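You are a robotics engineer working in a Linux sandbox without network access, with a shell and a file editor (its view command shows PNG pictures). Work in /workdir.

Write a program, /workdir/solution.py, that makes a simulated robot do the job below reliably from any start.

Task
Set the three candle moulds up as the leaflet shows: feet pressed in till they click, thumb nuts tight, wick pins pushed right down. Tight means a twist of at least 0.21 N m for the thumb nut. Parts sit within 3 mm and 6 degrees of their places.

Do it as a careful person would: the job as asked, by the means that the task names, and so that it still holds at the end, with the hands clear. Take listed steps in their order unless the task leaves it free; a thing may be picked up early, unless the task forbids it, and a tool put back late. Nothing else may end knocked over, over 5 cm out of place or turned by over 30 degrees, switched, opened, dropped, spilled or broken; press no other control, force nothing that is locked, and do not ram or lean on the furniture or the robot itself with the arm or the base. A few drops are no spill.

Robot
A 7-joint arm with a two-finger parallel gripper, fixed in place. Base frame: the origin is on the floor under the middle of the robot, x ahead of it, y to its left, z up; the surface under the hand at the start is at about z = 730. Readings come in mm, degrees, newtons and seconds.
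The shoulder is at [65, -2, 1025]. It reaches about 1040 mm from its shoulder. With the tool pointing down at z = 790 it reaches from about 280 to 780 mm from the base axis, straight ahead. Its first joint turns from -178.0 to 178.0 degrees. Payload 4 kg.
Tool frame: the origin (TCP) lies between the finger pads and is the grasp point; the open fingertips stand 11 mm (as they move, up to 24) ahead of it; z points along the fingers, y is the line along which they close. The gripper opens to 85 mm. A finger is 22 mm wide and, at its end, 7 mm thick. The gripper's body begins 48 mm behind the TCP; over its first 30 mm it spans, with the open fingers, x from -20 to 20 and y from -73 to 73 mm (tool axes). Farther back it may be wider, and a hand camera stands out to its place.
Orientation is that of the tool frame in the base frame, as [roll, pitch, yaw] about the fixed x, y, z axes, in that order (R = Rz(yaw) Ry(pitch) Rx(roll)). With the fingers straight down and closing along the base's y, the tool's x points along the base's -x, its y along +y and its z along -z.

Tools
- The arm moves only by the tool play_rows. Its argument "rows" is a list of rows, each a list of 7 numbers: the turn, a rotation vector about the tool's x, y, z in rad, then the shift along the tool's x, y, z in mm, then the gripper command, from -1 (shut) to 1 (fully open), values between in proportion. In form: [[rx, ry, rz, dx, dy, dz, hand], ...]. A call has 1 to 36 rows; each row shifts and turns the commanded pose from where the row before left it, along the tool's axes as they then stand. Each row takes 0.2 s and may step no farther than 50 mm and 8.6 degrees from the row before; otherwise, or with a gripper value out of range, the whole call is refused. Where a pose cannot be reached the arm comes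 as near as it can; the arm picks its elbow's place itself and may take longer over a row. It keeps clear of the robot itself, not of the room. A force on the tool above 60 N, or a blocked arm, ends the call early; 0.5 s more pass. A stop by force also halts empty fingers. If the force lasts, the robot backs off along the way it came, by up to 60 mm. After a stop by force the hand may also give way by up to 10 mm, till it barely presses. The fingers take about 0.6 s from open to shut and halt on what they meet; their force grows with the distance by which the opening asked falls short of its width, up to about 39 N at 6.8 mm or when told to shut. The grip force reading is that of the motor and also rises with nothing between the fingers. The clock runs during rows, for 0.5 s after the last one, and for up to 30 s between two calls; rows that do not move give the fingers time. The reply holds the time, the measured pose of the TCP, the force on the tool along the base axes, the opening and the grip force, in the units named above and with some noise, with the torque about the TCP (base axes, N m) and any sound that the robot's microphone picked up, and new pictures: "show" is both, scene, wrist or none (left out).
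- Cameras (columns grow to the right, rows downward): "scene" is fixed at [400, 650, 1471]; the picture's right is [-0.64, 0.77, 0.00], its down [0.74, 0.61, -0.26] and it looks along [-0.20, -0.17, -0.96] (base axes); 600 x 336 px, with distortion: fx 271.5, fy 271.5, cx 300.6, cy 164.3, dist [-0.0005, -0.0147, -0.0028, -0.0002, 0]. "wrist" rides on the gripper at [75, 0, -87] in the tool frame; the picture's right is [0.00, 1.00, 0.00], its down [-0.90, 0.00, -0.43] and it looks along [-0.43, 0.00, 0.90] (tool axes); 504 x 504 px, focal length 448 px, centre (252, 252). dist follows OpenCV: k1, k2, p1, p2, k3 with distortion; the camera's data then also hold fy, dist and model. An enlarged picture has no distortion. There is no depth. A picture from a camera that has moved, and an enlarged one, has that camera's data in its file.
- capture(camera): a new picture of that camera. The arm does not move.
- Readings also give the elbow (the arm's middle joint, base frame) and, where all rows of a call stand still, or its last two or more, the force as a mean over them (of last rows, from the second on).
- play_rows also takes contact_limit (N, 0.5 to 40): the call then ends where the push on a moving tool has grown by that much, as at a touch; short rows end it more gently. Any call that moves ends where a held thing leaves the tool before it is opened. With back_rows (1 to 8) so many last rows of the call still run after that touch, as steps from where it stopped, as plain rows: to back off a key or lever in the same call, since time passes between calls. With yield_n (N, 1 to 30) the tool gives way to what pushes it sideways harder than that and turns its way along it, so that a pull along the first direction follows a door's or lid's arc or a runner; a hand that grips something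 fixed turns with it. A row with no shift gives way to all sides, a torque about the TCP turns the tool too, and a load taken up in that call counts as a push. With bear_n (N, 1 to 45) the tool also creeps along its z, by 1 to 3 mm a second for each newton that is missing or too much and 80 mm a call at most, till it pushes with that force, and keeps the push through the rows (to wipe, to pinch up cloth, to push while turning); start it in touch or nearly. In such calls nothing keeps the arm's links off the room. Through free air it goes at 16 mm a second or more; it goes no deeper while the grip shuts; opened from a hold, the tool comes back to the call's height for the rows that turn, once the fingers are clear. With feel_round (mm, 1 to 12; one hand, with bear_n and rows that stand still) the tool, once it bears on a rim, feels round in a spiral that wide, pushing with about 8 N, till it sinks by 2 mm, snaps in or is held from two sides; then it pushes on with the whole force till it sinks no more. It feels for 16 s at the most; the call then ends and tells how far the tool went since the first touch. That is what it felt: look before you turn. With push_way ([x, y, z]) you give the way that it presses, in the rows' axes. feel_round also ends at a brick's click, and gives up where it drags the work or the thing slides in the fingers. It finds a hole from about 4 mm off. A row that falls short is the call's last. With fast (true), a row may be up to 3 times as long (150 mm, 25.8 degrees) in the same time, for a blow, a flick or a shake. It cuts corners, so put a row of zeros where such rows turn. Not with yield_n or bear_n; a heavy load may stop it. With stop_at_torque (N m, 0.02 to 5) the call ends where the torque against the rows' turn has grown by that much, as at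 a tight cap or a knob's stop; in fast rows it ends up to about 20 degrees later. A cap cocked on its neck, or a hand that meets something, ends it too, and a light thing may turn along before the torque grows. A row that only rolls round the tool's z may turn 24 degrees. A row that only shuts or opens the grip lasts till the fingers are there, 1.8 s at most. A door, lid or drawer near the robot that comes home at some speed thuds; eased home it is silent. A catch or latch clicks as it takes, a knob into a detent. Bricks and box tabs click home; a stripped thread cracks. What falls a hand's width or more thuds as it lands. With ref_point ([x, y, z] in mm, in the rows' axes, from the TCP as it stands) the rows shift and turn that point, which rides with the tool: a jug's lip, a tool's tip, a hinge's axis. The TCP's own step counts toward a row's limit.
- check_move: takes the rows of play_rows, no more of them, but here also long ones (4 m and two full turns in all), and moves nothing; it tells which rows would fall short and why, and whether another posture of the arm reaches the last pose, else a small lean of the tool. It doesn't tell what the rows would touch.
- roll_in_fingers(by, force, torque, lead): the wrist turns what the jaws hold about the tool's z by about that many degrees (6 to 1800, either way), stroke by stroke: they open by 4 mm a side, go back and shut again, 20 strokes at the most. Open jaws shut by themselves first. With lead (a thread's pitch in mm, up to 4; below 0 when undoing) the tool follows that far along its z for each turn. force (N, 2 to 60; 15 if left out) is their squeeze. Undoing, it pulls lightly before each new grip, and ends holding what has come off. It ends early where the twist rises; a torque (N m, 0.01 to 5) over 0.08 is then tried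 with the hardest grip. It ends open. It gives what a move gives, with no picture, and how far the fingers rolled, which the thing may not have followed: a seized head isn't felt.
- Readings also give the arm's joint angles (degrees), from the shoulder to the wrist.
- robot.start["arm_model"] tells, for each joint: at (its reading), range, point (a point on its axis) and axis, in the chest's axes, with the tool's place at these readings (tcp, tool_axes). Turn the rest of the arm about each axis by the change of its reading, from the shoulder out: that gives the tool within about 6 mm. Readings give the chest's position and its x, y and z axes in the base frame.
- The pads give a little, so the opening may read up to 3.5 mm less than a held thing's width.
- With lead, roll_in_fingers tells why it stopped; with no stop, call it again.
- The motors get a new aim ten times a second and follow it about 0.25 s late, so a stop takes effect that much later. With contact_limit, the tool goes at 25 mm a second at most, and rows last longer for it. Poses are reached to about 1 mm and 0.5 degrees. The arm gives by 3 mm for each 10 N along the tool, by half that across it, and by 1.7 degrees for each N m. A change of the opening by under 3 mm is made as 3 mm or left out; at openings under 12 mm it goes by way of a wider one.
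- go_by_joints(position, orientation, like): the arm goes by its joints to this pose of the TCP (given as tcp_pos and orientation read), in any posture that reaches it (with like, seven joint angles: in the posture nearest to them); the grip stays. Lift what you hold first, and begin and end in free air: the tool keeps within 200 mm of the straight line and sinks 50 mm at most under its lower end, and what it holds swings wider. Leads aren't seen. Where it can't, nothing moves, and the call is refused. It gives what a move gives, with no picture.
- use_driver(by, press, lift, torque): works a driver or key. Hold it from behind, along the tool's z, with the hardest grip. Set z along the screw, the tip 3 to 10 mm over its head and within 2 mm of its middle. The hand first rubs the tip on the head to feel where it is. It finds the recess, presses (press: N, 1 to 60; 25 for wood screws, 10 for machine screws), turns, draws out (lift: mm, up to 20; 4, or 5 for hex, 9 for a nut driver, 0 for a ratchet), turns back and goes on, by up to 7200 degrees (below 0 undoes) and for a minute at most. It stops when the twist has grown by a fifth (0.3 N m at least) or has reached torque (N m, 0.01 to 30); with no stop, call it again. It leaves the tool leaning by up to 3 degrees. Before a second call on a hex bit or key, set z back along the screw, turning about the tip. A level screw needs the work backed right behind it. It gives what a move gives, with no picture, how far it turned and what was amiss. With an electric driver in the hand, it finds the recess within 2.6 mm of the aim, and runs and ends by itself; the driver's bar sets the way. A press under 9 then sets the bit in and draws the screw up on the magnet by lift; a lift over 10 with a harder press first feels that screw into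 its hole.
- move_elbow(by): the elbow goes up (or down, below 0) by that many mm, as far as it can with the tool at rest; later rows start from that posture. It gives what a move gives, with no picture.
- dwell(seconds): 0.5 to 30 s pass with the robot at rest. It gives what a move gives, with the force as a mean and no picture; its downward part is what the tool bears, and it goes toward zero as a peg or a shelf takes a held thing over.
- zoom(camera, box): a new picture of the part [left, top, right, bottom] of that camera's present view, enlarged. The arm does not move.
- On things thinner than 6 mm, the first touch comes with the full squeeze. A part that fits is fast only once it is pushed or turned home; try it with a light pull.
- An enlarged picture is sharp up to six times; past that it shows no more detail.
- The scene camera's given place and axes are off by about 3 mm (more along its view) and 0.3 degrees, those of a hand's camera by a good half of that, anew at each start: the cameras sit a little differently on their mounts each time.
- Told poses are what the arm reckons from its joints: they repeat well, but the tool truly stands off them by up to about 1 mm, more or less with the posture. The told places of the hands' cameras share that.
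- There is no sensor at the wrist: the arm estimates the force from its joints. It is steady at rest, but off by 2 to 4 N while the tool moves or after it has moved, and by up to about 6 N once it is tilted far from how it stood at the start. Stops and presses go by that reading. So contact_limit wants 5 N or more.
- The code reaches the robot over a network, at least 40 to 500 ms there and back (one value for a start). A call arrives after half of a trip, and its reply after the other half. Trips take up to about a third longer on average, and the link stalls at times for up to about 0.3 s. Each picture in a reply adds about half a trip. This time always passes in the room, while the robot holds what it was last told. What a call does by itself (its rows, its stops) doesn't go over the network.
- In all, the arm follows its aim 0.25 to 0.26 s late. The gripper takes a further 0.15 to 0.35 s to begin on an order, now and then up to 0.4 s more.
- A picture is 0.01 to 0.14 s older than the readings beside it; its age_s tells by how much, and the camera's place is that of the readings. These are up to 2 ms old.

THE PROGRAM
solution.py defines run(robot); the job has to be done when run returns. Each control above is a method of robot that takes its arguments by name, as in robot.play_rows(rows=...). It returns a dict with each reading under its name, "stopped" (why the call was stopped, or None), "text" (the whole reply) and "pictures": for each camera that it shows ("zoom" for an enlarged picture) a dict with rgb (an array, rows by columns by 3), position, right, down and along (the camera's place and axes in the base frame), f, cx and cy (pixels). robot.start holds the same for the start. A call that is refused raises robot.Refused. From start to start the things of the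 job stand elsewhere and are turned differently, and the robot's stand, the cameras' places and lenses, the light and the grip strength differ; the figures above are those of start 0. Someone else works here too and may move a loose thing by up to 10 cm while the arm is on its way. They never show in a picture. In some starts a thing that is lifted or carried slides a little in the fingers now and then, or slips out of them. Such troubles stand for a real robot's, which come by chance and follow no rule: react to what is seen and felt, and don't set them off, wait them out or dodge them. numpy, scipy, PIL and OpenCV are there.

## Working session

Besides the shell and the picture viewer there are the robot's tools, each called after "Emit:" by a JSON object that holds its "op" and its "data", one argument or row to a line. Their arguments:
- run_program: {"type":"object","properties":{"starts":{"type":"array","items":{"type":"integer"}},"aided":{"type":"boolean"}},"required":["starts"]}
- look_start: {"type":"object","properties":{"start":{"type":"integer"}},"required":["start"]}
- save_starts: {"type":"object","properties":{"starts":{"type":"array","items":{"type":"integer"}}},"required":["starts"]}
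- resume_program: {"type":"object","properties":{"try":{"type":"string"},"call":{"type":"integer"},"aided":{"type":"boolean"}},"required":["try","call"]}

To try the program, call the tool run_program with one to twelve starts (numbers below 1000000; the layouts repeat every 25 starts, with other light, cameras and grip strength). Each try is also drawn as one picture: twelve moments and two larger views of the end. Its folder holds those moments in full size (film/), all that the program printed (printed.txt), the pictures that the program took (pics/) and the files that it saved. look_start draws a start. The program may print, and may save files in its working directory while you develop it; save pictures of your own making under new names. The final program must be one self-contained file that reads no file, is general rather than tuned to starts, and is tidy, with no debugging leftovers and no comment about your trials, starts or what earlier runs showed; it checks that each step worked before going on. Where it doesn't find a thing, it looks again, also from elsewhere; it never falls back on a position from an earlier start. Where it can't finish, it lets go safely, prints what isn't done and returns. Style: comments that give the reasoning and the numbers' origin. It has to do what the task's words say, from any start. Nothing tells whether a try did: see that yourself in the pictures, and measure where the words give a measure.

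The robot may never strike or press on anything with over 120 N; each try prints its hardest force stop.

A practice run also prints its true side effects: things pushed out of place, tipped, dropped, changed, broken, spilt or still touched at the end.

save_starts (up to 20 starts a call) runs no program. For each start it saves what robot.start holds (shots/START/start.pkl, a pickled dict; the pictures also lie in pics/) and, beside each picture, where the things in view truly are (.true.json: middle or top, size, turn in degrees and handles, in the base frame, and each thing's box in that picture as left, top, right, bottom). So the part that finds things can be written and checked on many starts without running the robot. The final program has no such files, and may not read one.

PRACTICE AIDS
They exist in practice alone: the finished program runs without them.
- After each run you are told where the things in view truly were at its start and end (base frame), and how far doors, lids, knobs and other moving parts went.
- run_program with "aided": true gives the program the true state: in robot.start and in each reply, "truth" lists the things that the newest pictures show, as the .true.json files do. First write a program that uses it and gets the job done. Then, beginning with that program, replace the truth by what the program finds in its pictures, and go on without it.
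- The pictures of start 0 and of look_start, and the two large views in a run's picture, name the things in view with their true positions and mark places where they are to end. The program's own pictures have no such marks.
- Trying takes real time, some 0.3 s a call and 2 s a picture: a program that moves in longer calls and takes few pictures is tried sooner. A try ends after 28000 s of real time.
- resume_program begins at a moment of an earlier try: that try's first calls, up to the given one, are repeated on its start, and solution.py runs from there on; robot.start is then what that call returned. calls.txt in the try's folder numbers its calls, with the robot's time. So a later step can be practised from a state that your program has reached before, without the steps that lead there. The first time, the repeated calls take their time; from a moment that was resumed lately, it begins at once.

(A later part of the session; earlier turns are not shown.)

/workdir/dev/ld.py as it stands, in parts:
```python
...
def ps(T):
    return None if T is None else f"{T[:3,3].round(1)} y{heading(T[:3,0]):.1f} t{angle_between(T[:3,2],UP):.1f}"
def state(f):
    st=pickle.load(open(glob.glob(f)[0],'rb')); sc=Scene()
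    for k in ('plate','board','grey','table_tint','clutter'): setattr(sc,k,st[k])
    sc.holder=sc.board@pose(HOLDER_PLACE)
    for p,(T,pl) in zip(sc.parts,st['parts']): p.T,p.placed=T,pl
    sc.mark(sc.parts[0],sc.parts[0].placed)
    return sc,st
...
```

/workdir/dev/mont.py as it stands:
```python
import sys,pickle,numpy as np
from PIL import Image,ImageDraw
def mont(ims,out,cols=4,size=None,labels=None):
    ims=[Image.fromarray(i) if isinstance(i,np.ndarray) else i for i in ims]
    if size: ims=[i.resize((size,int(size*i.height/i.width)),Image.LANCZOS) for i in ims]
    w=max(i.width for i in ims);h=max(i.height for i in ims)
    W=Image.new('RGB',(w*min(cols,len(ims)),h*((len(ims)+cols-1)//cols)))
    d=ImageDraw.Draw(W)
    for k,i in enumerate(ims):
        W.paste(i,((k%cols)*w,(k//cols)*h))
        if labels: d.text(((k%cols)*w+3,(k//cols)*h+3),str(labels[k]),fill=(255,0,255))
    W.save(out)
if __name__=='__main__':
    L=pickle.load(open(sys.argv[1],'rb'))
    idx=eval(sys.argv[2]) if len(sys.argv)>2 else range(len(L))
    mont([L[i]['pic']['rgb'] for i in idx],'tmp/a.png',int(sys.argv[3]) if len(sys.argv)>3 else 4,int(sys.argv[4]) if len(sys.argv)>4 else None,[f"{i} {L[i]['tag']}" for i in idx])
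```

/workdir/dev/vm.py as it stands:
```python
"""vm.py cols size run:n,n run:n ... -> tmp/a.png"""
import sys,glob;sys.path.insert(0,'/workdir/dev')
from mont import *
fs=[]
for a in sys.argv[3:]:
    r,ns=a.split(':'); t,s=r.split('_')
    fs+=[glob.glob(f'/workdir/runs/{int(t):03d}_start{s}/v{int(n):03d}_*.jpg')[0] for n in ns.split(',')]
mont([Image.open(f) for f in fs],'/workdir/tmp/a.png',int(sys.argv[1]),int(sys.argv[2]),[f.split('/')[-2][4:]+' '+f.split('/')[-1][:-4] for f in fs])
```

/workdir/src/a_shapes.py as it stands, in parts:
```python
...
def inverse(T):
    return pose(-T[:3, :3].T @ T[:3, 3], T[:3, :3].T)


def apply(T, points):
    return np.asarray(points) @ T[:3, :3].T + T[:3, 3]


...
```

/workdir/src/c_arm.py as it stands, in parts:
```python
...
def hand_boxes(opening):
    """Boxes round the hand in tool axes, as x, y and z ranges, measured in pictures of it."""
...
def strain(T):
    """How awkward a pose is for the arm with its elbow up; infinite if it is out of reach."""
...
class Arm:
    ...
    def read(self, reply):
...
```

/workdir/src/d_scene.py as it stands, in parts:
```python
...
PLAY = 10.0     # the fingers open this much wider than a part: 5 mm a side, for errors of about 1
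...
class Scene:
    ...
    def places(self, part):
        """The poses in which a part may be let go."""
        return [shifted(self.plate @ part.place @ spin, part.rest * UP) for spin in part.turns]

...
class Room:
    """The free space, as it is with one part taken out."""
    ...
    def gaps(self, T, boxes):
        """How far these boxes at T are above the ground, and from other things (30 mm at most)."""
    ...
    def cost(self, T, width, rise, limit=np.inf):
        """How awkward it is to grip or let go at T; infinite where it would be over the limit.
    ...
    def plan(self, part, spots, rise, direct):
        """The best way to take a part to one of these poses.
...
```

```bash
cd /workdir && cat src/e_search.py; cat dev/ld.py; cat tmp/p9.py
```

```text
# ------------------------------------------------------------------------------------------------
# Finding things whose place isn't known
# ------------------------------------------------------------------------------------------------

def sweep(shape, T, views, shifts):
    """How well the edges' directions agree with the shape at T, for each of many shifts of it."""
    total, count = np.zeros(len(shifts)), np.zeros(len(shifts))
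    for view in views:
        i, _, normals = outline(shape, T, view, clip=False)
        some = np.linspace(0, len(i) - 1, min(80, len(i))).astype(int)
        R, (nx, ny) = view.camera[:3, :3], normals[some].T.astype(np.float32)
        q = (((apply(T, shape.points[i[some]]) - view.eye) @ R).astype(np.float32)
             + (shifts @ R).astype(np.float32)[:, None])
        at = q[..., :2] * (view.f / np.maximum(q[..., 2:], 1)) + view.centre.astype(np.float32)
        field = sample(view.directions(apply(T, shape.middle)), at)
        total += field[..., 0] @ (nx * nx - ny * ny) + field[..., 1] @ (2 * nx * ny)
        count += sample(view.clear, at).mean(axis=1)
    # Half a view's worth of misses is added, so that a scrap at a picture's edge can't win.
    return total / 80 / (count + 0.5)


def matches(shape, poses, views, spots, most, apart):
    """The best poses of the shape, among these poses round the origin shifted to these spots.

    The outline depends on where a thing is seen from, so it is drawn anew for each 120 mm square.
    """
    if not len(spots):
        return []
    scores, which = np.zeros(len(spots)), np.zeros(len(spots), int)
    squares = np.unique((spots[:, :2] - spots[:, :2].min(axis=0)) // 120, axis=0,
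                        return_inverse=True)[1].ravel()
    for square in np.unique(squares):
        i = np.flatnonzero(squares == square)
        middle = spots[i].mean(axis=0)
        seeing = [view for view in views if view.sees(spots[i]).any()]
        table = np.array([sweep(shape, shifted(T, middle), seeing, spots[i] - middle)
                          for T in poses])
        scores[i], which[i] = table.max(axis=0), table.argmax(axis=0)
    found = []
    while len(found) < most and scores.max() > 0:
        best = scores.argmax()
        found.append(shifted(poses[which[best]], spots[best]))
        scores[np.linalg.norm(spots - spots[best], axis=1) < apart] = 0
    return found


NUDGES = np.array(list(itertools.product(np.arange(-3, 3.1, 1.5), repeat=3)))


def climb(shape, T, views, about, axes=(0, 1, 2)):
    """Shifts a rough pose, and turns it about these of its axes, while the edges agree better.

    A fit alone may take the inner edge of a thin rim for the outer one; this is too coarse for that.
    """
    best = 0
    for step in (7, 3.5):
        angle = np.degrees(step / shape.radius)
        spins = [EYE] + [turn(T[:3, axis], way * angle) for axis in axes for way in (-1, 1)]
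        for _ in range(6):
            poses = [turned(T, R, apply(T, about)) for R in spins]
            table = np.array([sweep(shape, A, views, NUDGES) for A in poses])
            if table.max() < best + 0.005:
                break
            spin, nudge = np.unravel_index(table.argmax(), table.shape)
            best, T = table.max(), shifted(poses[spin], NUDGES[nudge])
    return T


def slid(T, views):
    """The bridge's long edges fit anywhere along it. This finds where its holes and ends do too."""
    return max((T @ pose([x, 0, 0]) for x in np.arange(-105, 106, 1.5)),
               key=lambda A: agreement(BRIDGE, A, views)[0])


WIDE, NARROW = (5, 4, 3, 3, 2, 2, 1.5, 1.5), (3, 2, 2, 1.5, 1, 1)    # a fit's reaches


def find_flat(shape, views, spots, yaws):
    """Looks for the plate or the board on these spots. Returns the best fit's merit, and its pose."""
    poses = [pose(axes=turn(2, yaw)) for yaw in yaws]
    found = [(0, None)]
    for T in matches(shape, poses, views, spots, 3, 20):
        for yaw in (0, 180):    # end for end they look nearly the same, so both ways are fitted
            A = climb(shape, T @ pose(axes=turn(2, yaw)), views, (0, 0, 0), axes=[2])
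            A = fit(shape, A, views, (8, 8, 3, 0.01, 0.01, 15), WIDE)
            share, count = agreement(shape, A, views)
            found.append((share * min(count / 350, 1), levelled(A, T[2, 3])))
    return max(found, key=first)


def calibrate(survey, close, plate):
    """The error of the camera's mount, and the plate's pose.

    close holds four views of the plate with the hand turned by quarters. Each alone puts the plate
    off its place by the mount's error, which turns with the hand; so their mean is a good start.
    """
    views, seeming = survey + close, []
    for view in views:
        view.camera = view.told
    for view in close:
        T, = matches(PLATE, [pose(axes=plate[:3, :3])], [view], grid(plate, 14, 2), 1, 20) or [plate]
        T = climb(PLATE, T, [view], (0, 0, 0), axes=[2])
        seeming.append(fit(PLATE, T, [view], (8, 8, 3, 0.01, 0.01, 5), WIDE))
    plate = levelled(np.mean(seeming, axis=0), BOARD_Z)
    mount = pose(np.mean([(plate - T)[:3, 3] @ view.told[:3, :3]
                          for T, view in zip(seeming, close)], axis=0))
    moved = np.r_[mount[:3, 3], 0, 0, 0]
    # The mount is off by about 2 mm and 0.2 degrees. The plate lies level, on the board.
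    prior = np.diag(1 / np.r_[[2.0] * 3, [0.004] * 3, 9, 9, 0.1, 1e-4, 1e-4, 0.1] ** 2)
    for reach in (3, 2, 2, 1.5, 1, 0.7, 0.7):
        above = plate[2, 3] - BOARD_Z
        matrix, vector = prior.copy(), -prior @ np.r_[moved, 0, 0, above, 0, 0, 0]
        for view in views:
            view.camera = view.told @ mount
            rows, misses, weights, _ = edge_equations(PLATE, plate, view, reach, plate[:3, 3])
            spin = rows[:, 3:] + np.cross(plate[:3, 3] - view.eye, rows[:, :3])
            R = view.camera[:3, :3]
            rows = np.c_[-rows[:, :3] @ R, -spin @ R, rows]
            matrix += rows.T @ (rows * weights[:, None])
            vector += rows.T @ (weights * misses)
        step = np.linalg.solve(matrix, vector)
        moved += step[:6]
        mount = mount @ pose(step[:3], cv2.Rodrigues(step[3:6])[0])
        plate = shifted(turned(plate, cv2.Rodrigues(step[9:])[0], plate[:3, 3]), step[6:9])
    return mount, plate


def lying(part, tilts, step):
    """Poses of a part that touch the level z = 0, with the place to hold it over the origin.

    From one to the next, no point of the part moves much farther than step.
    """
    shape, hold = part.shape, part.hold
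    coarse = np.degrees(step / np.linalg.norm(shape.cloud - hold, axis=1).max())
    spin = np.degrees(step / np.linalg.norm(shape.cloud[:, :2], axis=1).max())
    for tilt in tilts:
        rolls = np.arange(0, 360 / part.sides, spin)
        yaws = np.arange(0, 360, coarse / max(np.sin(np.radians(tilt)), 1e-3))
        if part.kind == "bridge":
            yaws, rolls = np.arange(0, 360 if tilt else 180, spin), [0]
        elif tilt == 90:    # on its side it lies on a face, and a tube has two like ends
            yaws, rolls = yaws[yaws < (180 if part.kind == "tube" else 360)], [0]
        for yaw, roll in itertools.product(yaws, rolls):
            yield rested(part, turn(2, yaw) @ turn(0, tilt) @ turn(2, roll))


def colour_share(part, view, scene):
    """A picture of how far each pixel's surroundings have the part's colour."""
    tint = view.tint - scene.grey
    if part.tint is None:   # metal is as grey as the board, but lighter or darker in most places
        mask = (np.linalg.norm(tint, axis=2) < 0.3) & (abs(shade(view, scene) - 1) > 0.2)
        return cv2.GaussianBlur(mask.astype(np.float32), (0, 0), 12)
    along, across = tint @ unit(part.tint), tint @ unit(part.tint[::-1] * [1, -1])
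    mask = (along > 0.6 * np.linalg.norm(part.tint)) & (abs(across) < 0.55 * along)
    if np.linalg.norm(part.tint) < 0.5:     # bright light washes a pale part out to white
        mask |= view.smooth.max(axis=2) > 245
    return cv2.GaussianBlur(mask.astype(np.float32), (0, 0), 3)


def has_colour(part, points, views, scene):
    """For each point, the mean share of the part's colour round it in the views that see it."""
    seen = np.array([view.sees(points) for view in views])
    shares = [pick_up(colour_share(part, view, scene), view.project(points)) for view in views]
    return (seen * shares).sum(axis=0) / np.maximum(seen.sum(axis=0), 1)


def usual_tint(views, points):
    return np.median(np.concatenate([pick_up(view.tint, view.project(points))[view.sees(points)]
                                     for view in views]), axis=0)


def shade(view, scene):
    """Where a pixel has the tint of the board or table behind it, its brightness against theirs."""
    if view.shade is None:
        rows, columns = np.indices(view.clear.shape)
        rays = np.dstack([columns - view.centre[0], rows - view.centre[1],
                          np.full(rows.shape, view.f)]) @ view.camera[:3, :3].T
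        hits = view.eye + rays * (BOARD_Z - view.eye[2]) / rays[..., 2:]
        outside = (abs(apply(inverse(scene.board), hits)[..., :2]) - BOARD_HALF).max(axis=2)
        light, view.shade = view.smooth.sum(axis=2), np.full(rows.shape, np.inf)
        for area, tint in ((outside < 6, scene.grey), (outside > -6, scene.table_tint)):
            alike = area & (np.linalg.norm(view.tint - tint, axis=2) < 0.17) & (view.clear > 0)
            if alike.any():
                view.shade[alike] = light[alike] / np.median(light[alike])
    return view.shade


def stands_out(points, views, scene):
    """The share of these points that don't look like bare ground: over half for a real part."""
    shades = np.concatenate([pick_up(shade(view, scene), view.project(points[view.sees(points)]))
                             for view in views])
    return ((shades < 0.75) | (shades > 1.3)).sum() / max(len(shades), 1)


SURE, GOOD, LIKELY = 0.68, 0.6, 0.46    # merits of a fit


def measure(part, T, views, scene):
    """Fits a loose part from the guess T. Returns the merit of the fit, and the pose.

    A right fit scores 0.6 to 0.95, or 0.5 for a lying tube, whose sides mirror the table. Straight
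    edges of other things may score that much too, so the pose also has to make sense: it rests on
    something, is no other part's, and doesn't frame bare ground. A slight tilt is hard to tell
    from none, so the part counts as upright unless that fits worse.
    """
    shape = part.shape
    views = [view for view in views if view.sees(apply(T, [part.hold]))[0]]
    if not views:
        return 0, T
    others = cKDTree(np.concatenate([apply(A, other.cloud) for other, A in scene.things(part)]))
    twins = [apply(other.T, shape.middle) for other in scene.of_kind(part.kind)
             if other is not part and other.T is not None]

    def merit(T):
        share, count = agreement(shape, T, views)
        cloud = apply(T, shape.cloud)
        lowest = (cloud[:, 2] - scene.ground(cloud)).min()
        floating = min(abs(lowest), others.query(cloud, distance_upper_bound=30)[0].min())
        taken = any(np.linalg.norm(apply(T, shape.middle) - twin) < part.width / 2 for twin in twins)
        return (share * count / (count + 20) - (max(floating, -lowest - SEAT_HIGH, 2.5) - 2.5) / 30
                - 0.2 * taken - max(0.35 - stands_out(cloud, views, scene), 0))

    def stood(T):
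        T = turned(T, swing(T[:3, 2], UP * np.sign(T[2, 2])), apply(T, part.hold))
        floors = np.r_[scene.ground(T[None, :3, 3]), scene.tops(T[None, :3, 3], part)]
        T[2, 3] = min(floors + shape.high[2] * (T[2, 2] < 0), key=lambda z: abs(z - T[2, 3]))
        doubt = (8, 8, 0.01, 0.7, 0.7, 0.01) if part.kind == "pin" else FLAT    # pins have play
        return fit(shape, T, views, doubt, NARROW)

    near = fit(shape, T, views, (2, 2, 1, 3, 3, 5), NARROW)
    far = fit(shape, climb(shape, T, views, part.hold), views, reaches=NARROW)
    near, far = (max((A @ end for end in part.ends), key=lambda A: A[2, 2]) for A in (near, far))
    # One view hardly tells a small part's tilt, so there the guess is given some credit.
    near, far = (merit(near), near), (merit(far), far)
    best = near if near[0] + 0.08 * (len(views) == 1) > far[0] else far
    level = [stood(A) for _, A in (near, far) if abs(A[2, 2]) > np.cos(np.radians(10))]
    if part.kind == "nut":      # from above, only its small collar tells which way up it is
        over = turned(T, T[:3, :3] @ DOWN @ T[:3, :3].T, apply(T, shape.middle))
        level += [stood(climb(shape, stood(A), views, part.hold, [2])) for A in (T, over)]
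    share, T = max([(merit(A), A) for A in level], key=first, default=(-1, None))
    if part.kind == "bridge" and LIKELY < share < 0.82:     # its long edges alone score up to 0.8
        along = stood(slid(T, views))
        share, T = max((share, T), (merit(along), along), key=first)
    return (max(share, best[0]), T) if share > min(best[0] - 0.12, SURE) else best


def find_part(part, views, scene, spots, guesses):
    """Looks for a part at these poses, then on these spots. Returns fits, the best first."""
    fits, leads = [measure(part, T, views, scene) for T in guesses], []
    if any(merit >= SURE for merit, _ in fits):
        return sorted(fits, key=first, reverse=True)
    spots = np.c_[spots[:, :2], scene.ground(spots)]
    taken = [apply(T, shape.cloud) for shape, T in scene.things(part) if shape is not HOLDER]
    free = cKDTree(np.concatenate(taken)[:, :2]).query(spots[:, :2])[0] > part.width / 3
    tops = np.c_[spots[:, :2], scene.tops(spots, part)]
    layers = spots[free], tops[~free | (tops[:, 2] > spots[:, 2])]  # on the ground, and on things

    def try_out(tilts, spots, most):
        poses = list(lying(part, tilts, 8))
        spots = spots[has_colour(part, spots + apply(poses[0], part.hold), views, scene) > 0.3]
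        for rank, T in enumerate(matches(part.shape, poses, views, spots, most, part.width * 0.8)):
            leads.append((rank, apply(T, part.hold)))
            fits.append(measure(part, T, views, scene))
            if fits[-1][0] >= SURE:
                return True

    # Most parts stand upright or nearly so. Other ways to lie are tried only if none fits well.
    usual = [[0], [90]] if part.kind in ("tube", "pin") else [[0]]
    if not any(try_out(tilts, spots, 5) for spots in layers for tilts in usual):
        spots = np.concatenate(layers)
        for _, lead in sorted(leads, key=first)[:8]:
            near = spots[np.linalg.norm((spots - lead)[:, :2], axis=1) < 25]
            if any(try_out(tilts, near, 1) for tilts in ([17], [45], [90], [180])):
                break
    return sorted(fits, key=first, reverse=True)


def find_clutter(views, scene):
    """Points round the space that other things may fill: all that no view has seen through.

    Views from above can't bound the height of wide things, so that is taken from what they are:
    cloths and tins stay under 65 mm, and the leaflet leans back from 15 mm behind the board.
    """
    u, v, h = np.meshgrid(*(np.arange(*span, 6.0) for span in ((-520, 560), (-170, 400), (6, 275))),
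                          indexing="ij")
    filled = h < np.maximum(1.45 * (v - BOARD_HALF[1] - 15), 65)
    points = apply(scene.board, np.stack([u, v, h], axis=-1)[filled])
    empty = points[:, 2] < scene.ground(points, 4) + 4
    for view in views:
        # How far each pixel sees: to the ground, or to one of the known things. Shadows are ground
        # too, but white paper or cloth is not.
        bare = np.float32(9999) * (shade(view, scene) < 1.35)
        free = cv2.morphologyEx(bare, cv2.MORPH_OPEN, np.ones((5, 5)))
        for shape, T in sorted(scene.things(), key=lambda thing: apply(thing[1], thing[0].middle)[2]):
            for face in apply(T, shape.faces):
                corners = np.round(view.project(face)).astype(np.int32)
                depth = float(np.linalg.norm(face - view.eye, axis=1).max())
                cv2.fillConvexPoly(free, corners, depth)
                cv2.polylines(free, [corners], True, depth, 5)
        free = cv2.dilate(free, np.ones((3, 3))) * view.clear
        empty |= np.linalg.norm(points - view.eye, axis=1) < pick_up(free, view.project(points))
    known = cKDTree(np.concatenate([apply(T, shape.cloud) for shape, T in scene.things()]))
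    empty |= known.query(points, distance_upper_bound=12)[0] < 12
    filled[filled] = ~empty
    solid = ndimage.binary_opening(filled, np.ones((2, 2, 1)))
    shell = solid & ~ndimage.binary_erosion(solid, border_value=1)
    return apply(scene.board, np.stack([u, v, h], axis=-1)[shell])
import sys,pickle,glob,time;sys.path.insert(0,'/workdir/dev')
from mont import mont
src=''.join(open(f).read() for f in sorted(glob.glob('/workdir/src/*.py')))
exec(compile(src,'src','exec'))
np.set_printoptions(precision=2,suppress=True,linewidth=180)
def load(s,run='009'):
    L=pickle.load(open(f'/workdir/runs/{run}_start{s}/log.pkl','rb'));T={}
    for e in L:
        for t in e['truth'] or []: T[(t['name'],tuple(t['centre']))]=t
    return L,list(T.values())
def draw(v,items,k=1):
    im=cv2.resize(v.rgb,None,fx=k,fy=k,interpolation=cv2.INTER_CUBIC)
    for sh,T in items:
        for p in outline(sh,T,v)[1]:
            cv2.circle(im,tuple(np.round(((p+.5)*k-.5)*16).astype(int)),10,(255,0,255),-1,cv2.LINE_AA,4)
    return im
def mk(e):
    v=View(e['pic']); tool=v.told@inverse(CAMERA); v.hand=v.cover=apply(tool,box_faces(hand_boxes(e['w'])[:8])); return v
def base(s):
    L,T=load(s); t=[t for t in T if t['name']=='mould base plate'][0]
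    P=pose([*t['centre'][:2],739],turn(2,t['yaw']))
    vs=[mk(e) for e in L if e['tag'] in('survey','cal')]
    P=fit(PLATE,P,vs,doubt=(8,8,3,.01,.01,5)); m,P=calibrate(vs,P)
    sc=Scene(); sc.plate=P; vs=vs[:8]
    sc.board=fit(BOARD,P@pose([0,-30,-9]),vs,FLAT,WIDE); sc.holder=sc.board@pose([0,134,9])
    g=grid(sc.board@pose(9*UP),BOARD_HALF-10,10)
    sc.grey=np.median(np.concatenate([pick_up(v.tint,v.project(g))[v.sees(g)] for v in vs]),axis=0)
    g=grid(sc.board,BOARD_HALF+30,10); g=g[sc.ground(g,8)==730]
    sc.table_tint=np.median(np.concatenate([pick_up(v.tint,v.project(g))[v.sees(g)] for v in vs]),axis=0)
    return sc,vs,T
def tname(t): return t['name'].replace('mould ','').replace('wick bridge','bridge')
def crops(shape,T,vs,half=60,k=3,about=None):
    out=[]
    for v in vs:
        c=apply(T,shape.middle if about is None else about)
        if not v.sees(c[None])[0]: continue
        im=cv2.resize(v.rgb,None,fx=k,fy=k,interpolation=cv2.INTER_CUBIC)
        _,px,n=outline(shape,T,v); off=edge_offsets(v,px,n,2) if len(px) else []
        for p,o in zip(px,off): cv2.circle(im,tuple(np.round(((p+.5)*k-.5)*16).astype(int)),14,(0,255,0) if abs(o)<1 else (255,0,0),-1,cv2.LINE_AA,4)
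        out.append(cv2.getRectSubPix(im,(2*half*k,2*half*k),tuple(map(float,v.project(c)*k))))
    return out
import json
from PIL import Image
def pics(run,w=85):
    out=[]
    for f in sorted(glob.glob(f'/workdir/runs/{run}/pics/*_wrist.json'))[1:]:
        j=json.load(open(f)); j['rgb']=np.array(Image.open(f[:-5]+'.png').convert('RGB'))
        out.append(mk(dict(pic=j,w=w)))
    return out
def ps(T):
    return None if T is None else f"{T[:3,3].round(1)} y{heading(T[:3,0]):.1f} t{angle_between(T[:3,2],UP):.1f}"
def state(f):
    st=pickle.load(open(glob.glob(f)[0],'rb')); sc=Scene()
    for k in ('plate','board','grey','table_tint','clutter'): setattr(sc,k,st[k])
    sc.holder=sc.board@pose(HOLDER_PLACE)
    for p,(T,pl) in zip(sc.parts,st['parts']): p.T,p.placed=T,pl
    sc.mark(sc.parts[0],sc.parts[0].placed)
    return sc,st
import re
def view_at(run,call,st=None):
    "the wrist view taken at (or last before) this call; .tool is the tool's pose"
    caps=[int(l.split()[0]) for l in open(f'runs/{run}/calls.txt') if 'capture' in l]
    k=max(i for i,c in enumerate(caps) if c<=call); f=sorted(glob.glob(f'runs/{run}/pics/*_wrist.json'),key=lambda f:int(f.split('/')[-1].split('_')[0]))[1:][k]
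    w=[float(re.findall(r'\] ([\d.]+) \[',l)[-1]) for l in open(f'runs/{run}/arm.txt') if int(l.split()[0])<=caps[k]][-1]
    j=json.load(open(f)); j['rgb']=np.array(Image.open(f[:-5]+'.png').convert('RGB'))
    v=mk(dict(pic=j,w=w)); v.tool=v.told@inverse(CAMERA); v.w=w
    if st: v.camera=v.told@st['mount']
    return v
def events(run,word,name=None):
    "(call, line, part name, grasp style) of log lines with this word"
    cur=g=None
    for l in open(f'runs/{run}/log.txt'):
        if '==' in l: cur=re.search(r'== ([a-z -]+)',l)[1].strip()
        if ' grasp ' in l: g=tuple(map(float,re.search(r'\((.*?)\)',l)[1].split(',')))
        if f' {word} ' in l and (name is None or cur and name in cur): yield int(l.split()[0]),l,cur,g
def state_at(run,call):
    return state([f for f in sorted(glob.glob(f'runs/{run}/state_*')) if int(f.split('state_')[1][:4])<=call][-1])
RUNS=lambda pat='02[6-9]*': [d[5:] for d in sorted(glob.glob('runs/'+pat))]
# dropped or moved parts: how often can the planner get them back?  args: seed count [kinds] [moved]
exec(open('dev/ld.py').read())
class J: pass
rng=np.random.default_rng(int(sys.argv[1])); kinds=sys.argv[3].split(',') if len(sys.argv)>3 else 0; moved=len(sys.argv)>4
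files=[f for f in sorted(glob.glob('runs/02[67]*/state_*')) if not kinds or any(k in f.split('state_')[1] for k in kinds)]
for it in range(int(sys.argv[2])):
    f=rng.choice(files); run=f.split('/')[1]
    sc,st=state(f); j=J(); j.scene=sc
    todo=[p for p,d in zip(sc.parts,st.get('done',[p.placed for p in sc.parts])) if not d and not p.placed]
    if not todo or todo[0].T is None or todo[0].kind not in f: continue
    p=todo[0]; a=p.T[:3,3].copy(); b=apply(sc.plate@p.place,[0,0,0])
    others=cKDTree(np.r_[Room(sc,p).points,grid(shifted(sc.plate,6*UP),PLATE_HALF,4)])
    for _ in range(200):
        tilt=0 if moved else rng.choice({'pin':[90],'bridge':[0],'tube':[0,90,90]}.get(p.kind,[0,90,180,180]))
        R=turn(2,rng.uniform(0,360))@turn(0,tilt+(3 if p.kind=='pin' else 0)*-1)
        xy=(a+(b-a)*rng.uniform()+rng.normal(0,40,3))[:2] if not moved else (a+turn(2,rng.uniform(0,360))@[rng.uniform(30,100),0,0])[:2]
        T=pose([*(xy-(R@p.shape.middle)[:2]),0],R)
        c=apply(T,p.shape.cloud); g=sc.ground(c)
        T[2,3]=(g-c[:,2]).max()
        if g.max()<745 and np.ptp(g)<1 and others.query(apply(T,p.shape.cloud))[0].min()>(10 if moved else 3): break
    else: continue
    p.T=T; t0=time.time(); out=f'{run[9:]:3s} {p.name[:12]:12s} t{tilt:3d} at{apply(inverse(sc.plate),apply(T,p.shape.middle)).round()} r{np.hypot(*(T[:2,3]-SHOULDER[:2])):.0f} gap{others.query(apply(T,p.shape.cloud))[0].min():.0f}'
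    for k in range(6):
        room=Room(sc,p)
        try: g,spots=Job.choose(j,p)
        except Trouble as e: out+=' FAIL'; pickle.dump((f,sc.parts.index(p),T),open(f'tmp/fail_{sys.argv[1]}_{it}.pkl','wb')); out+=f' {it}'; break
        sp=spots or sc.places(p); c,spot=room.best_spot(g.T,g.width,sp,20 if spots else p.entry-p.rest+20)
        out+=f" {','.join(str(int(x)) for x in g.style[1:])}:{room.cost(p.T@g.T,g.width,LIFT):.0f}+{c:.0f}{'S' if spots else ''}"
        p.T=spot
        if not spots: break
        p.T[2,3]-=apply(spot,p.shape.cloud)[:,2].min()-739
    else: out+=' LOOP'
    print(out,f'{time.time()-t0:.0f}s',flush=True)
```

```bash
cd /workdir && ls runs/047_start220 | head -20; ls runs | tr '\n' ' ' | tail -c 1500; cat > tmp/q1.py <<'E'
exec(open('dev/ld.py').read())
sc,st=state('runs/047_start220/state_0051*')
p=sc.parts[0]; room=Room(sc,p)
print(ps(p.T), len(sc.clutter))
t,s,T,g=room.plan(p,sc.places(p),p.entry-p.rest+20,True); print(t,s,g.style if g else None)
for sp in sc.places(p):
    G=[x for x in p.grasps if x.style==(0,0,0,0,0)][0]
    A=sp@G.T
    print(strain(A), room.gaps(A,hand_boxes(G.width)), room.gaps(A,hand_boxes(G.width+PLAY)), room.cost(A,G.width,21))
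c=sc.clutter; q=apply(inverse(sc.plate),c); near=(abs(q[:,0])<200)&(abs(q[:,1])<100); print(q[near])
for x in sc.parts: print(x.name,ps(x.T))
E
python tmp/q1.py
```

```text
arm.txt
calls.txt
film
film.png
log.txt
pics
printed.txt
solution.py
state_0051_foot.pkl
state_0459_foot.pkl
state_0492_foot.pkl
state_0525_foot.pkl
v001_near.jpg
v002_near.jpg
v003_near.jpg
v004_near.jpg
v005_near.jpg
v006_near.jpg
v007_near.jpg
v008_near.jpg
t16 009_start17 009_start18 009_start2 009_start20 009_start22 009_start4 009_start5 009_start9 010_start19 011_start19 012_start19 013_start19 014_start19 015_start19 016_start19 017_start19 018_start19 019_start19 020_start19 021_start19 022_start19 023_start19 024_start10 024_start19 025_start10 025_start19 026_start1 026_start14 026_start18 026_start2 026_start20 026_start22 027_start100 027_start103 027_start104 027_start105 027_start106 027_start107 027_start108 027_start109 027_start111 027_start112 027_start113 027_start115 028_start104 028_start107 028_start111 028_start112 028_start115 028_start116 028_start117 028_start121 028_start123 028_start124 029_start110 029_start116 029_start117 029_start119 029_start121 029_start123 029_start124 029_start129 029_start132 029_start136 029_start137 029_start140 030_start115 031_start129 032_start129 033_start129 034_start129 035_start129 035_start140 035_start150 035_start151 035_start152 035_start153 035_start155 035_start156 035_start158 035_start159 035_start164 035_start170 036_start152 037_start152 038_start152 039_start152 040_start152 041_start152 042_start152 043_start140 043_start152 043_start202 043_start211 043_start213 043_start218 043_start222 043_start227 043_start232 043_start237 043_start242 043_start249 045_start211 045_start227 046_start211 046_start227 047_start203 047_start204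 047_start205 047_start206 047_start208 047_start210 047_start211 047_start216 047_start220 047_start221 047_start227 047_start237 [123.2 509.2 739. ] y65.8 t0.0 15120
inf 0 None
0.0 (np.float64(3.0), np.float64(0.0)) (np.float64(5.018363317809644), np.float64(0.0)) inf
0.0 (np.float64(3.0), np.float64(0.0)) (np.float64(5.018363317809644), np.float64(0.0)) inf
0.4549483150419178 (np.float64(3.0), np.float64(0.0)) (np.float64(5.018363317809644), np.float64(0.0)) inf
inf (np.float64(3.0), np.float64(0.0)) (np.float64(5.018363317809644), np.float64(0.0)) inf
[]
square foot [123.2 509.2 739. ] y65.8 t0.0
round foot [198.7 325.2 739. ] y-3.1 t0.0
six-sided foot [107.4 586.3 739. ] y-0.0 t0.0
square tube [534.4 327.  739. ] y20.3 t0.0
round tube [249.3 458.6 780.4] y-0.1 t89.2
six-sided tube [622.6 637.2 753.6] y130.6 t89.7
bridge [330.8 397.2 739. ] y-0.1 t0.0
thumb nut [476.6 307.9 739. ] y23.3 t0.0
thumb nut [286.8 329.9 739. ] y-2.4 t0.0
wick pin [392.4 604.1 739. ] y0.8 t0.9
wick pin [329.  603.4 739. ] y-7.3 t0.5
wick pin [272.  602.9 739. ] y6.9 t0.4
```

```bash
cd /workdir && cat runs/047_start220/printed.txt | tail -20; python dev/vm.py 4 400 47_220:3,4,7,8; grep -h "round tube" runs/035_start170/log.txt runs/026_start20/log.txt | cut -c1-220; ls shots | tr '\n' ' '
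```

```text
Trouble: the square foot doesn't stand up.
Trouble: the square foot doesn't stand up.
Trouble: the square foot doesn't stand up.
Trouble: the square foot doesn't stand up.
Trouble: the square foot doesn't stand up.
Trouble: the square foot doesn't stand up.
Trouble: the square foot doesn't stand up.
Trouble: the square foot doesn't stand up.
Not done. Still left: 1 square foot to fit, 1 square tube to fit, 1 round tube to fit, 1 six-sided tube to fit, 1 bridge to fit, 2 thumb nuts to fit, 3 wick pins to fit, the thumb nuts to tighten.
  29     52   find round tube 8 [(0.67, [687, 340, 754], 90), (0.67, [687, 340, 754], 90), (0.46, [653, 662, 754], 90), (0.46, [653, 662, 754], 90)] 21s 
  41    104   find round tube 2 [(0.81, [687, 340, 753], 90)] 1s ['[v5]', '[v6]']
 162    253 == round tube [646.7 339.9 753.3] y89.5 t89.7 real 289s
 165    262   gate round tube 0.79 moved [40.1 -0.7  0.2] tilt 89.5 [v26]
 181    292   gate round tube 0.84 moved [-0.8 -0.3 -0.2] tilt 0.0 [v28]
  31     60   find round tube 8 [(0.72, [687, 341, 753], 90)] 14s 
 157    276 == round tube [647.3 340.8 753.1] y89.6 t89.8 real 260s
 160    287   gate round tube 0.78 moved [39.7 -0.9  0.7] tilt 89.6 [v22]
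 175    314   gate round tube 0.8 moved [ 0.5 -1.   0.7] tilt 0.0 [v24]
0 1 10 11 119 12 13 14 15 159 16 17 170 18 19 2 20 21 211 22 227 23 24 25 26 27 28 29 3 30 31 32 33 34 35 36 37 38 39 4 5 6 7 8 9 
```

View /workdir/tmp/a.png

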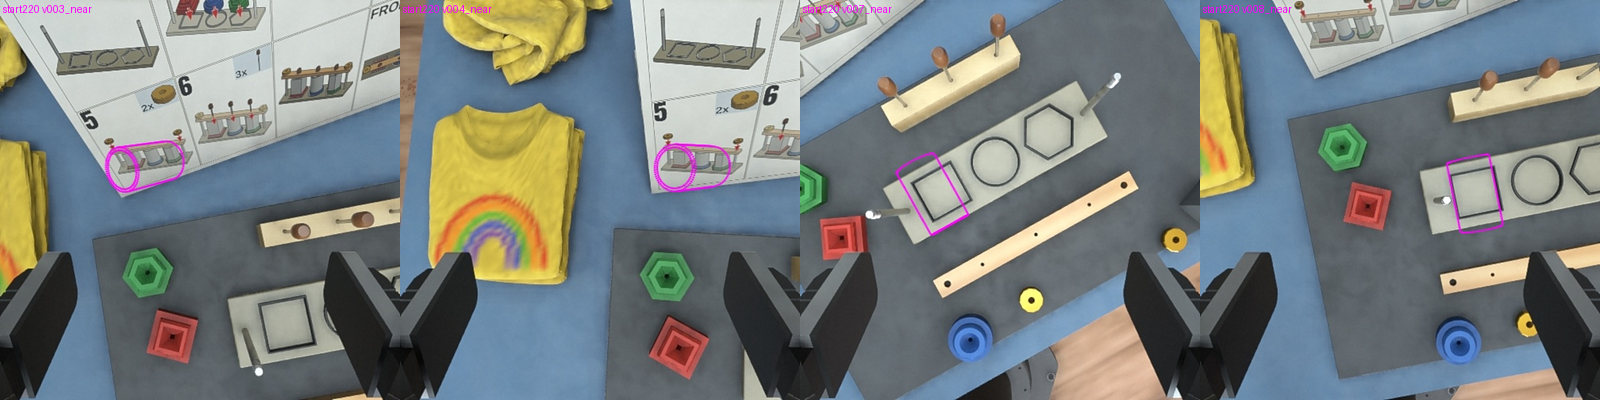

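```bash
cd /workdir && cat tmp/d3.py; cat src/b_vision.py; cat dev/hooks.py
```

```text
# first-survey detection against what each run ended up with. args: runs
exec(open('dev/ld.py').read())
def survey(run,st,k=0):
    vs=[]
    for rgb,f,c,told,hand in pickle.load(open(sorted(glob.glob(f'runs/{run}/views_*'))[k],'rb')):
        v=View(dict(rgb=rgb,f=f,cx=c[0]+.5,cy=c[1]+.5,right=told[:3,0],down=told[:3,1],along=told[:3,2],position=told[:3,3]),hand); v.camera=v.told@st['mount']; vs.append(v)
    return vs
for run in sys.argv[1:]:
    sc,st=state(sorted(glob.glob(f'runs/{run}/state_*'))[0]); vs=survey(run,st); was=[p.T for p in sc.parts]; n0=len(sc.clutter)
    for p in sc.parts: p.T=None
    spots = grid(sc.board @ pose([0, 40, 0]), BOARD_HALF + [160, 95], 4); out=[]; t0=time.time()
    for p in sorted(sc.parts, key=lambda part: (part.tint is None, -part.sides)):
        for v in vs: v.cover=np.r_[v.hand,sc.faces(p)]
        F=find_part(p,vs,sc,spots,sc.haunts(p)); c=apply(F[0][1],p.shape.middle)
        d=min(np.linalg.norm(c-apply(W,p.shape.middle)) for W,q in zip(was,sc.parts) if q.name==p.name and W is not None)
        p.T=F[0][1] if F[0][0]>=SURE else None
        far=[m for m,T in F if np.linalg.norm(apply(T,p.shape.middle)-c)>25]
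        out.append(f"{p.name[:2]}{p.kind[0]}{F[0][0]:.2f}{'' if d<4 else f'<<{d:.0f}'}{f'({far[0]:.2f})' if far else ''}")
    for p,W in zip(sc.parts,was): p.T=W
    print(run[4:],*out,f'{time.time()-t0:.0f}s',n0,len(find_clutter(vs,sc)),flush=True)
    if run=='029_start140':
        sc,st=state_at(run,188); p=sc.parts[4]; p.T=None
        for vs,spots in (([view_at(run,c,st) for c in (186,188)],grid(pose([452,99,0]),140,4)),(survey(run,st,1),spots)):
            for v in vs: v.cover=np.r_[v.hand,sc.faces(p)]
            print([(round(m,2),apply(T,p.shape.middle).round()) for m,T in find_part(p,vs,sc,spots,[])[:6]])


# ------------------------------------------------------------------------------------------------
# Fitting a shape to pictures
# ------------------------------------------------------------------------------------------------

class View:
    """A picture, its camera's pose, and the faces (fingers, other parts) that hide things in it."""

    def __init__(self, picture, hand=np.zeros((0, 4, 3))):
        self.rgb = picture["rgb"]
        self.f = picture["f"]
        self.centre = np.array([picture["cx"], picture["cy"]]) - 0.5    # counted in pixel middles
        u, _, vt = np.linalg.svd(np.c_[picture["right"], picture["down"], picture["along"]])
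        self.told = self.camera = pose(picture["position"], u @ vt)
        self.hand = self.cover = hand
        self.smooth = cv2.GaussianBlur(self.rgb.astype(np.float32), (0, 0), 0.8)
        self.fields, self.shade = {}, None      # kept for directions() and shade()

    @property
    def eye(self):
        return self.camera[:3, 3]

    def project(self, points):
        q = (points - self.eye) @ self.camera[:3, :3]
        return q[..., :2] / np.maximum(q[..., 2:], 1.0) * self.f + self.centre

    def contains(self, pixels, border=3):
        size = np.array(self.rgb.shape[1::-1])
        return ((pixels >= border) & (pixels <= size - 1 - border)).all(axis=-1)

    def scale(self, point):
        """Pixels per mm at this point."""
        return self.f / max((point - self.eye) @ self.camera[:3, 2], 1.0)

    @cached_property
    def clear(self):
        """1 where the picture shows the room, 0 where it shows the fingers."""
        mask = np.ones(self.rgb.shape[:2], np.float32)
        for face in self.project(self.hand):
            cv2.fillConvexPoly(mask, np.round(face).astype(np.int32), 0)
        return cv2.erode(mask, np.ones((7, 7)))

    def directions(self, point):
        """The edges' direction as (cos, sin) of its double angle, spread over 2 mm at this point."""
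        blur = max(2, round(2 * min(self.scale(point), 4)))
        if blur not in self.fields:
            image = np.sqrt(self.smooth) * 16       # evens out contrast between light and shade
            gx, gy = (cv2.Sobel(image, -1, *d, scale=1 / 8) for d in ((1, 0), (0, 1)))
            weight = self.clear / ((gx * gx + gy * gy).sum(axis=2) + 5.0 ** 2)  # grain is below 5
            field = np.dstack([(gx * gx - gy * gy).sum(axis=2), 2 * (gx * gy).sum(axis=2)])
            self.fields[blur] = cv2.GaussianBlur(field * weight[..., None], (0, 0), blur) * blur / 2
        return self.fields[blur]

    @cached_property
    def tint(self):
        """Red and blue against green, as logarithms. Unlike brightness, exposure leaves it alone."""
        light = np.log(self.smooth + 6)
        return light[..., [0, 2]] - light[..., [1]]

    def sees(self, points):
        """Which of these points lie in the picture, and not behind the fingers."""
        return pick_up(self.clear, self.project(points)) > 0


def sample(image, pixels):
    """The image's values at a 2D array of pixel places; zero outside it."""
    return cv2.remap(image, pixels.astype(np.float32), None, cv2.INTER_LINEAR)


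def pick_up(image, pixels):
    """The image's values at a list of pixel places, however long; zero outside it."""
    x, y = np.round(np.clip(pixels, -1, image.shape[1::-1])).astype(int).T
    return np.pad(image, [(0, 1), (0, 1)] + [(0, 0)] * (image.ndim - 2))[y, x]


def hidden(points, eye, faces):
    """Which points lie at least half a millimetre behind one of these convex faces."""
    faces = (faces - eye).astype(np.float32)
    normals = np.cross(faces[:, 2] - faces[:, 0], faces[:, 3] - faces[:, 1])
    depths = (normals * faces[:, 0]).sum(axis=1)
    front = depths < 0
    if not front.any() or not len(points):
        return np.zeros(len(points), bool)
    faces, rays = faces[front], (points - eye).astype(np.float32)
    rays *= 1 - 0.5 / np.linalg.norm(rays, axis=1, keepdims=True)
    behind = rays @ normals[front].T < depths[front]
    for k in range(4):
        behind &= rays @ np.cross(faces[:, k], faces[:, (k + 1) % 4]).T <= 0
    return behind.any(axis=1)


def outline(shape, T, view, clip=True):
    """The edge points that the view should show: their indices, pixels, and normals in it."""
    eye = apply(inverse(T), view.eye)
    a, b = (((eye - shape.points) * n).sum(axis=1) > 0 for n in shape.normals)
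    i = np.flatnonzero(np.where(shape.crease, a | b, a != b))
    if clip:
        i = i[view.contains(view.project(apply(T, shape.points[i])))]
        i = i[~hidden(apply(T, shape.points[i]), view.eye, view.cover)]
    i = i[~hidden(shape.points[i], eye, shape.faces)]
    pixels = view.project(apply(T, shape.points[i]))
    along = view.project(apply(T, shape.points[i] + 0.1 * shape.tangents[i])) - pixels
    # Edges that run toward the camera crowd into a few pixels and would count many times over.
    keep = np.linalg.norm(along, axis=1) > 0.025 * view.scale(apply(T, shape.middle))
    return i[keep], pixels[keep], unit(along[keep])[:, ::-1] * [1, -1]


def edge_offsets(view, pixels, normals, reach):
    """For each pixel, how far along its normal a clear edge lies; nan where there is none."""
    steps = np.arange(-reach - 2, reach + 3)
    line = pixels[:, None] + steps[None, :, None] * normals[:, None]
    aside = normals[:, None, ::-1] * [1.5, -1.5]
    left, middle, right = (sample(view.smooth, line + k * aside) for k in (-1, 0, 1))
    profile = (left + middle + right) / 3
    slope = np.linalg.norm(profile[:, 2:] - profile[:, :-2], axis=2) / 2
    slant = np.linalg.norm(right - left, axis=2)[:, 2:-2] / 3
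    before, here, after = slope[:, :-2], slope[:, 1:-1], slope[:, 2:]
    # An edge is a peak of the slope above the grain, and runs within 30 degrees of the model's.
    peak = (here >= before) & (here > after) & (here > 2.0) & (slant < 0.6 * here + 0.5)
    merit = peak * np.minimum(here, 7.0) * np.exp(-1.5 * (steps[2:-2] / reach) ** 2)
    rows, best = np.arange(len(pixels)), merit.argmax(axis=1)
    before, here, after = before[rows, best], here[rows, best], after[rows, best]
    offsets = steps[best + 2] + 0.5 * (before - after) / np.minimum(before - 2 * here + after, -1e-6)
    return np.where(merit[rows, best] > 0, offsets, np.nan)


def edge_equations(shape, T, view, reach, about):
    """Each matched edge point's miss in mm, and how a small shift and turn would close it.

    Returns the rows, the misses, their weights, and how many points the view should show.
    """
    i, pixels, normals = outline(shape, T, view)
    if not len(i):
        return np.zeros((0, 6)), np.zeros(0), np.zeros(0), 0
    scale = view.scale(apply(T, shape.middle))
    reach = max(2, round(reach * scale))
    offsets = edge_offsets(view, pixels, normals, reach)
    ok = np.isfinite(offsets)
    points, normals = apply(T, shape.points[i[ok]]), normals[ok]
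    across = np.c_[normals, -((pixels[ok] - view.centre) * normals).sum(axis=1) / view.f]
    across = across @ view.camera[:3, :3].T
    scales = view.f / ((points - view.eye) @ view.camera[:3, 2])
    # A point is good to about 0.7 px, but its neighbours share part of its error.
    weights = 1 / ((1.5 / scales) ** 2 + 0.3 ** 2) / (1 + (offsets[ok] / (0.35 * reach)) ** 2)
    rows = np.c_[across, np.cross(points - about, across)]
    return rows, offsets[ok] / scales, weights, len(i)


def agreement(shape, T, views):
    """The share of the shape's edge points that have an edge under them, and their number."""
    hits = count = 0
    for view in views:
        _, pixels, normals = outline(shape, T, view)
        if len(pixels):
            slack = max(1.0, 0.4 * view.scale(apply(T, shape.middle)))
            hits += (abs(edge_offsets(view, pixels, normals, int(slack) + 1)) < slack).sum()
            count += len(pixels)
    return hits / max(count, 1), count


FREE = (8, 8, 8, 15, 15, 15)            # how far a guess may be off: along and about x, y, z
FLAT = (8, 8, 0.01, 0.01, 0.01, 15)     # the same for a thing that stands on a known surface


def fit(shape, T, views, doubt=FREE, reaches=(3, 3, 2, 1.5, 1, 0.7, 0.7), axes=EYE, about=None):
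    """Moves the pose T till the shape's edges lie on those in the views.

    doubt is given in these axes, for turns about this point of the shape. reaches is how far
    from the model, in mm, each round looks for edges.
    """
    about = shape.middle if about is None else about
    frame = np.kron(np.eye(2), axes)
    prior = frame @ np.diag(1 / np.r_[doubt[:3], np.radians(doubt[3:])] ** 2) @ frame.T
    moved = np.zeros(6)
    for reach in reaches:
        pivot = apply(T, about)
        found = [edge_equations(shape, T, view, reach, pivot)[:3] for view in views]
        rows, misses, weights = map(np.concatenate, zip(*found))
        step = np.linalg.solve(rows.T @ (rows * weights[:, None]) + prior,
                               rows.T @ (weights * misses) - prior @ moved)
        moved += step
        T = shifted(turned(T, cv2.Rodrigues(step[3:])[0], pivot), step[:3])
    return T


def refit(shape, T, views, others, enough, doubt, **options):
    """Fits from the guess T, and if less than enough of the edges agree, from those of others().

    Returns the share that agrees, and the pose. Another fit has to be clearly better, and gains
    nothing by moving edges out of sight.
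    """
    T = fit(shape, T, views, doubt, **options)
    best, count = agreement(shape, T, views)
    needed = best + 0.04
    for guess in others() if best < enough else []:
        guess = fit(shape, guess, views, doubt, **options)
        share, shown = agreement(shape, guess, views)
        if share * min(shown / max(count, 1), 1) > needed:
            best, T, needed = share, guess, share * min(shown / max(count, 1), 1)
    return best, T


# ---- dev hooks ----
import pickle, time, traceback
np.set_printoptions(precision=2, suppress=True, linewidth=200)
STD = ('clock','tcp_pos','orientation','wrist_force','moment','gripper_width','grip_force','joint angles','elbow','chest position','chest axes')
def draw(v, items, k=1):
    im = cv2.resize(v.rgb, None, fx=k, fy=k, interpolation=cv2.INTER_CUBIC)
    for sh, T in items:
        for p in outline(sh, T, v)[1]:
            cv2.circle(im, tuple(np.round(((p + .5) * k - .5) * 16).astype(int)), 10, (255, 0, 255), -1, cv2.LINE_AA, 4)
    return im
_n = [0]; _J = [None]; _T0 = time.time()
def show(tag, v, items=()):
    _n[0] += 1
    cv2.imwrite(f'v{_n[0]:03d}_{tag}.jpg', draw(v, items)[..., ::-1]); return f'[v{_n[0]}]'
def ps(T):
    return None if T is None else f"{T[:3,3].round(1)} y{heading(T[:3,0]):.1f} t{angle_between(T[:3,2],UP):.1f}"
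def log(*a):
    r = _J[0].arm.robot
    with open('log.txt', 'a') as f: print(f'{r.n:4d} {r.t:6.0f}', *a, file=f)
class Spy:
    def __init__(s, robot): s.r = robot; s.start = robot.start; s.Refused = robot.Refused; s.n = 0; s.t = 0; s.truth = {}
    def __getattr__(s, name):
        def call(**kw):
            r = getattr(s.r, name)(**kw); s.n += 1; s.t = r.get('clock', s.t)
            extra = [l[:150] for l in r['text'].split('\n') if l.split(':')[0] not in STD and "joints allow" not in l and not l.startswith(("mean force", "picture", "truth")) and l.strip()]
            if 'tcp_pos' in r and (extra or name == 'roll_in_fingers'):
                log('     *', name, {k: (round(v, 2) if isinstance(v, float) else v) for k, v in kw.items() if k != 'rows'}, r['tcp_pos'], 'F', r['wrist_force'], 'w', r['gripper_width'], extra)
            if 'tcp_pos' in r:
                with open('arm.txt', 'a') as f: print(s.n, name, len(kw.get('rows', [])), r['clock'], r['tcp_pos'], r['orientation'], r['wrist_force'], r['moment'], r['gripper_width'], r['joint angles'], r['stopped'], file=f)
            return r
        return call
def _wrap(cls, name, after=None, before=None):
    old = getattr(cls, name)
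    def new(self, *a, **k):
        if before: before(self, *a)
        r = old(self, *a, **k)
        if after: after(self, r, *a)
        return r
    setattr(cls, name, new)
_V = []
def _looked(arm, v, *a):
    _V.append(v); del _V[:-2]
_wrap(Arm, 'look', _looked)
_measure, _find_part, _find_flat = measure, find_part, find_flat
_in = [0]
def measure(part, T, views, scene):
    m, A = _measure(part, T, views, scene)
    if not _in[0]: log('  gate', part.name, round(m, 2), 'moved', (apply(A, part.hold) - apply(T, part.hold)).round(1), 'tilt', round(angle_between(A[:3, 2], UP), 1), show('gate', views[0], [(part.shape, A)]))
    return m, A
def find_part(part, views, scene, spots, guesses):
    _in[0] = 1; t = time.time(); F = _find_part(part, views, scene, spots, guesses); _in[0] = 0
    log('  find', part.name, len(views), [(round(float(m), 2), apply(T, part.shape.middle).round().astype(int).tolist(), round(angle_between(T[:3, 2], UP))) for m, T in F[:1 if F and F[0][0] > SURE else 4]], f'{time.time()-t:.0f}s', [show('near', v, [(part.shape, F[0][1])] if F else []) for v in views] if len(views) < 3 else '')
    return F
def find_flat(shape, views, spots, yaws):
    m, T = _find_flat(shape, views, spots, yaws); log('  flat', round(m, 2), ps(T)); return m, T
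def _dump(j, tag):
    sc = j.scene
    pickle.dump(dict(n=j.arm.robot.n, mount=j.arm.mount, offset=j.arm.offset, opening=j.arm.opening, sounds=j.arm.sounds, plate=sc.plate, board=sc.board, grey=sc.grey, table_tint=sc.table_tint, clutter=sc.clutter.astype(np.float32), parts=[(p.T, p.placed) for p in sc.parts], done=[p.done for p in sc.parts], more=[(p.gap, p.fast) for p in sc.parts], tight=j.tight), open(f'state_{j.arm.robot.n:04d}_{tag}.pkl', 'wb'))
def _saved(j, views):
    pickle.dump([(v.rgb, v.f, v.centre, v.told, v.hand) for v in views], open(f'views_{j.arm.robot.n:04d}.pkl', 'wb'))
_wrap(Job, 'survey', _saved)
_wrap(Job, 'take_stock', lambda j, r: log('stock', 'mount', j.arm.mount[:3, 3], ps(j.scene.plate), len(j.scene.clutter)))
_wrap(Job, 'attend_to', None, lambda j, p, s: (_dump(j, p.kind), log('==', p.name, ps(p.T), f'real {time.time()-_T0:.0f}s')))
_wrap(Job, 'choose', lambda j, r, p: log('  grasp', tuple(map(float, r[0].style)), 'staged' if r[1] else 'direct', 'lean', round(angle_between((p.T @ r[0].T)[:3, 2], -UP))))
_wrap(Job, 'take', lambda j, r, p: log('  took', j.arm.width))
_wrap(Job, 'recover', None, lambda j, p, t: log('!! TROUBLE', repr(t), ' < '.join(f'{f.name}:{f.lineno}' for f in traceback.extract_tb(t.__traceback__)[::-1] if f.name != 'new')))
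_mh = Job.measure_held
def _held(j, views):
    was = j.in_hand
    try: _mh(j, views)
    finally:
        T = j.arm.tool @ j.in_hand; covers = [v.cover for v in views]
        for v in views: v.cover = v.hand
        log('  held', np.round(agreement(j.held.shape, T, views), 2), 'slid', (apply(j.in_hand, j.held.hold) - apply(was, j.held.hold)).round(1), round(turn_between(was, j.in_hand), 1), [show('held', v, [(j.held.shape, T)]) for v in views])
        for v, c in zip(views, covers): v.cover = c
Job.measure_held = _held
_mp = Job.measure_plate
def _plate(j, views):
    was = j.scene.plate
    try: _mp(j, views)
    finally:
        a = agreement(j.scene.assembly, j.scene.plate, views)
        if a[0] < .62 or distance(was, j.scene.plate) > 1.2: log('  plate', np.round(a, 2), 'moved', (j.scene.plate - was)[:3, 3].round(1), show('plate', views[0], [(j.scene.assembly, j.scene.plate)]))
Job.measure_plate = _plate
_ins = Job.inspect
_rf = refit; _R = [None]
def refit(shape, T, views, *a, **k):
    r = _rf(shape, T, views, *a, **k); _R[0] = r; return r
def _inspect(j, p):
    r = None
    try:
        r = _ins(j, p); return r
    finally:
        a, T = _R[0]; log('  inspect', r if r is None else round(r, 2), np.round(a, 2), ps(inverse(j.scene.plate @ p.place) @ T), show('inspect', _V[-1], [(p.shape, T)]))
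_wrap(Job, 'press', lambda j, r, *a: log('  pressed', round(r, 2)))
Job.inspect = _inspect
_wrap(Arm, 'glide', lambda a, r, g, h: h[-1] < 3 and log('  glide miss', (a.tool - g)[:3, 3].round(2), round(turn_between(a.tool, g), 2)))
_init = Job.__init__
def _new(j, robot):
    _J[0] = j; _init(j, Spy(robot))
Job.__init__ = _new
_wrap(Job, 'turn_nut', lambda j, r, n, a, t: log('  turned', j.scene.parts.index(n), 'total', round((THREAD_RUN - n.gap) * 288), t, r))
```

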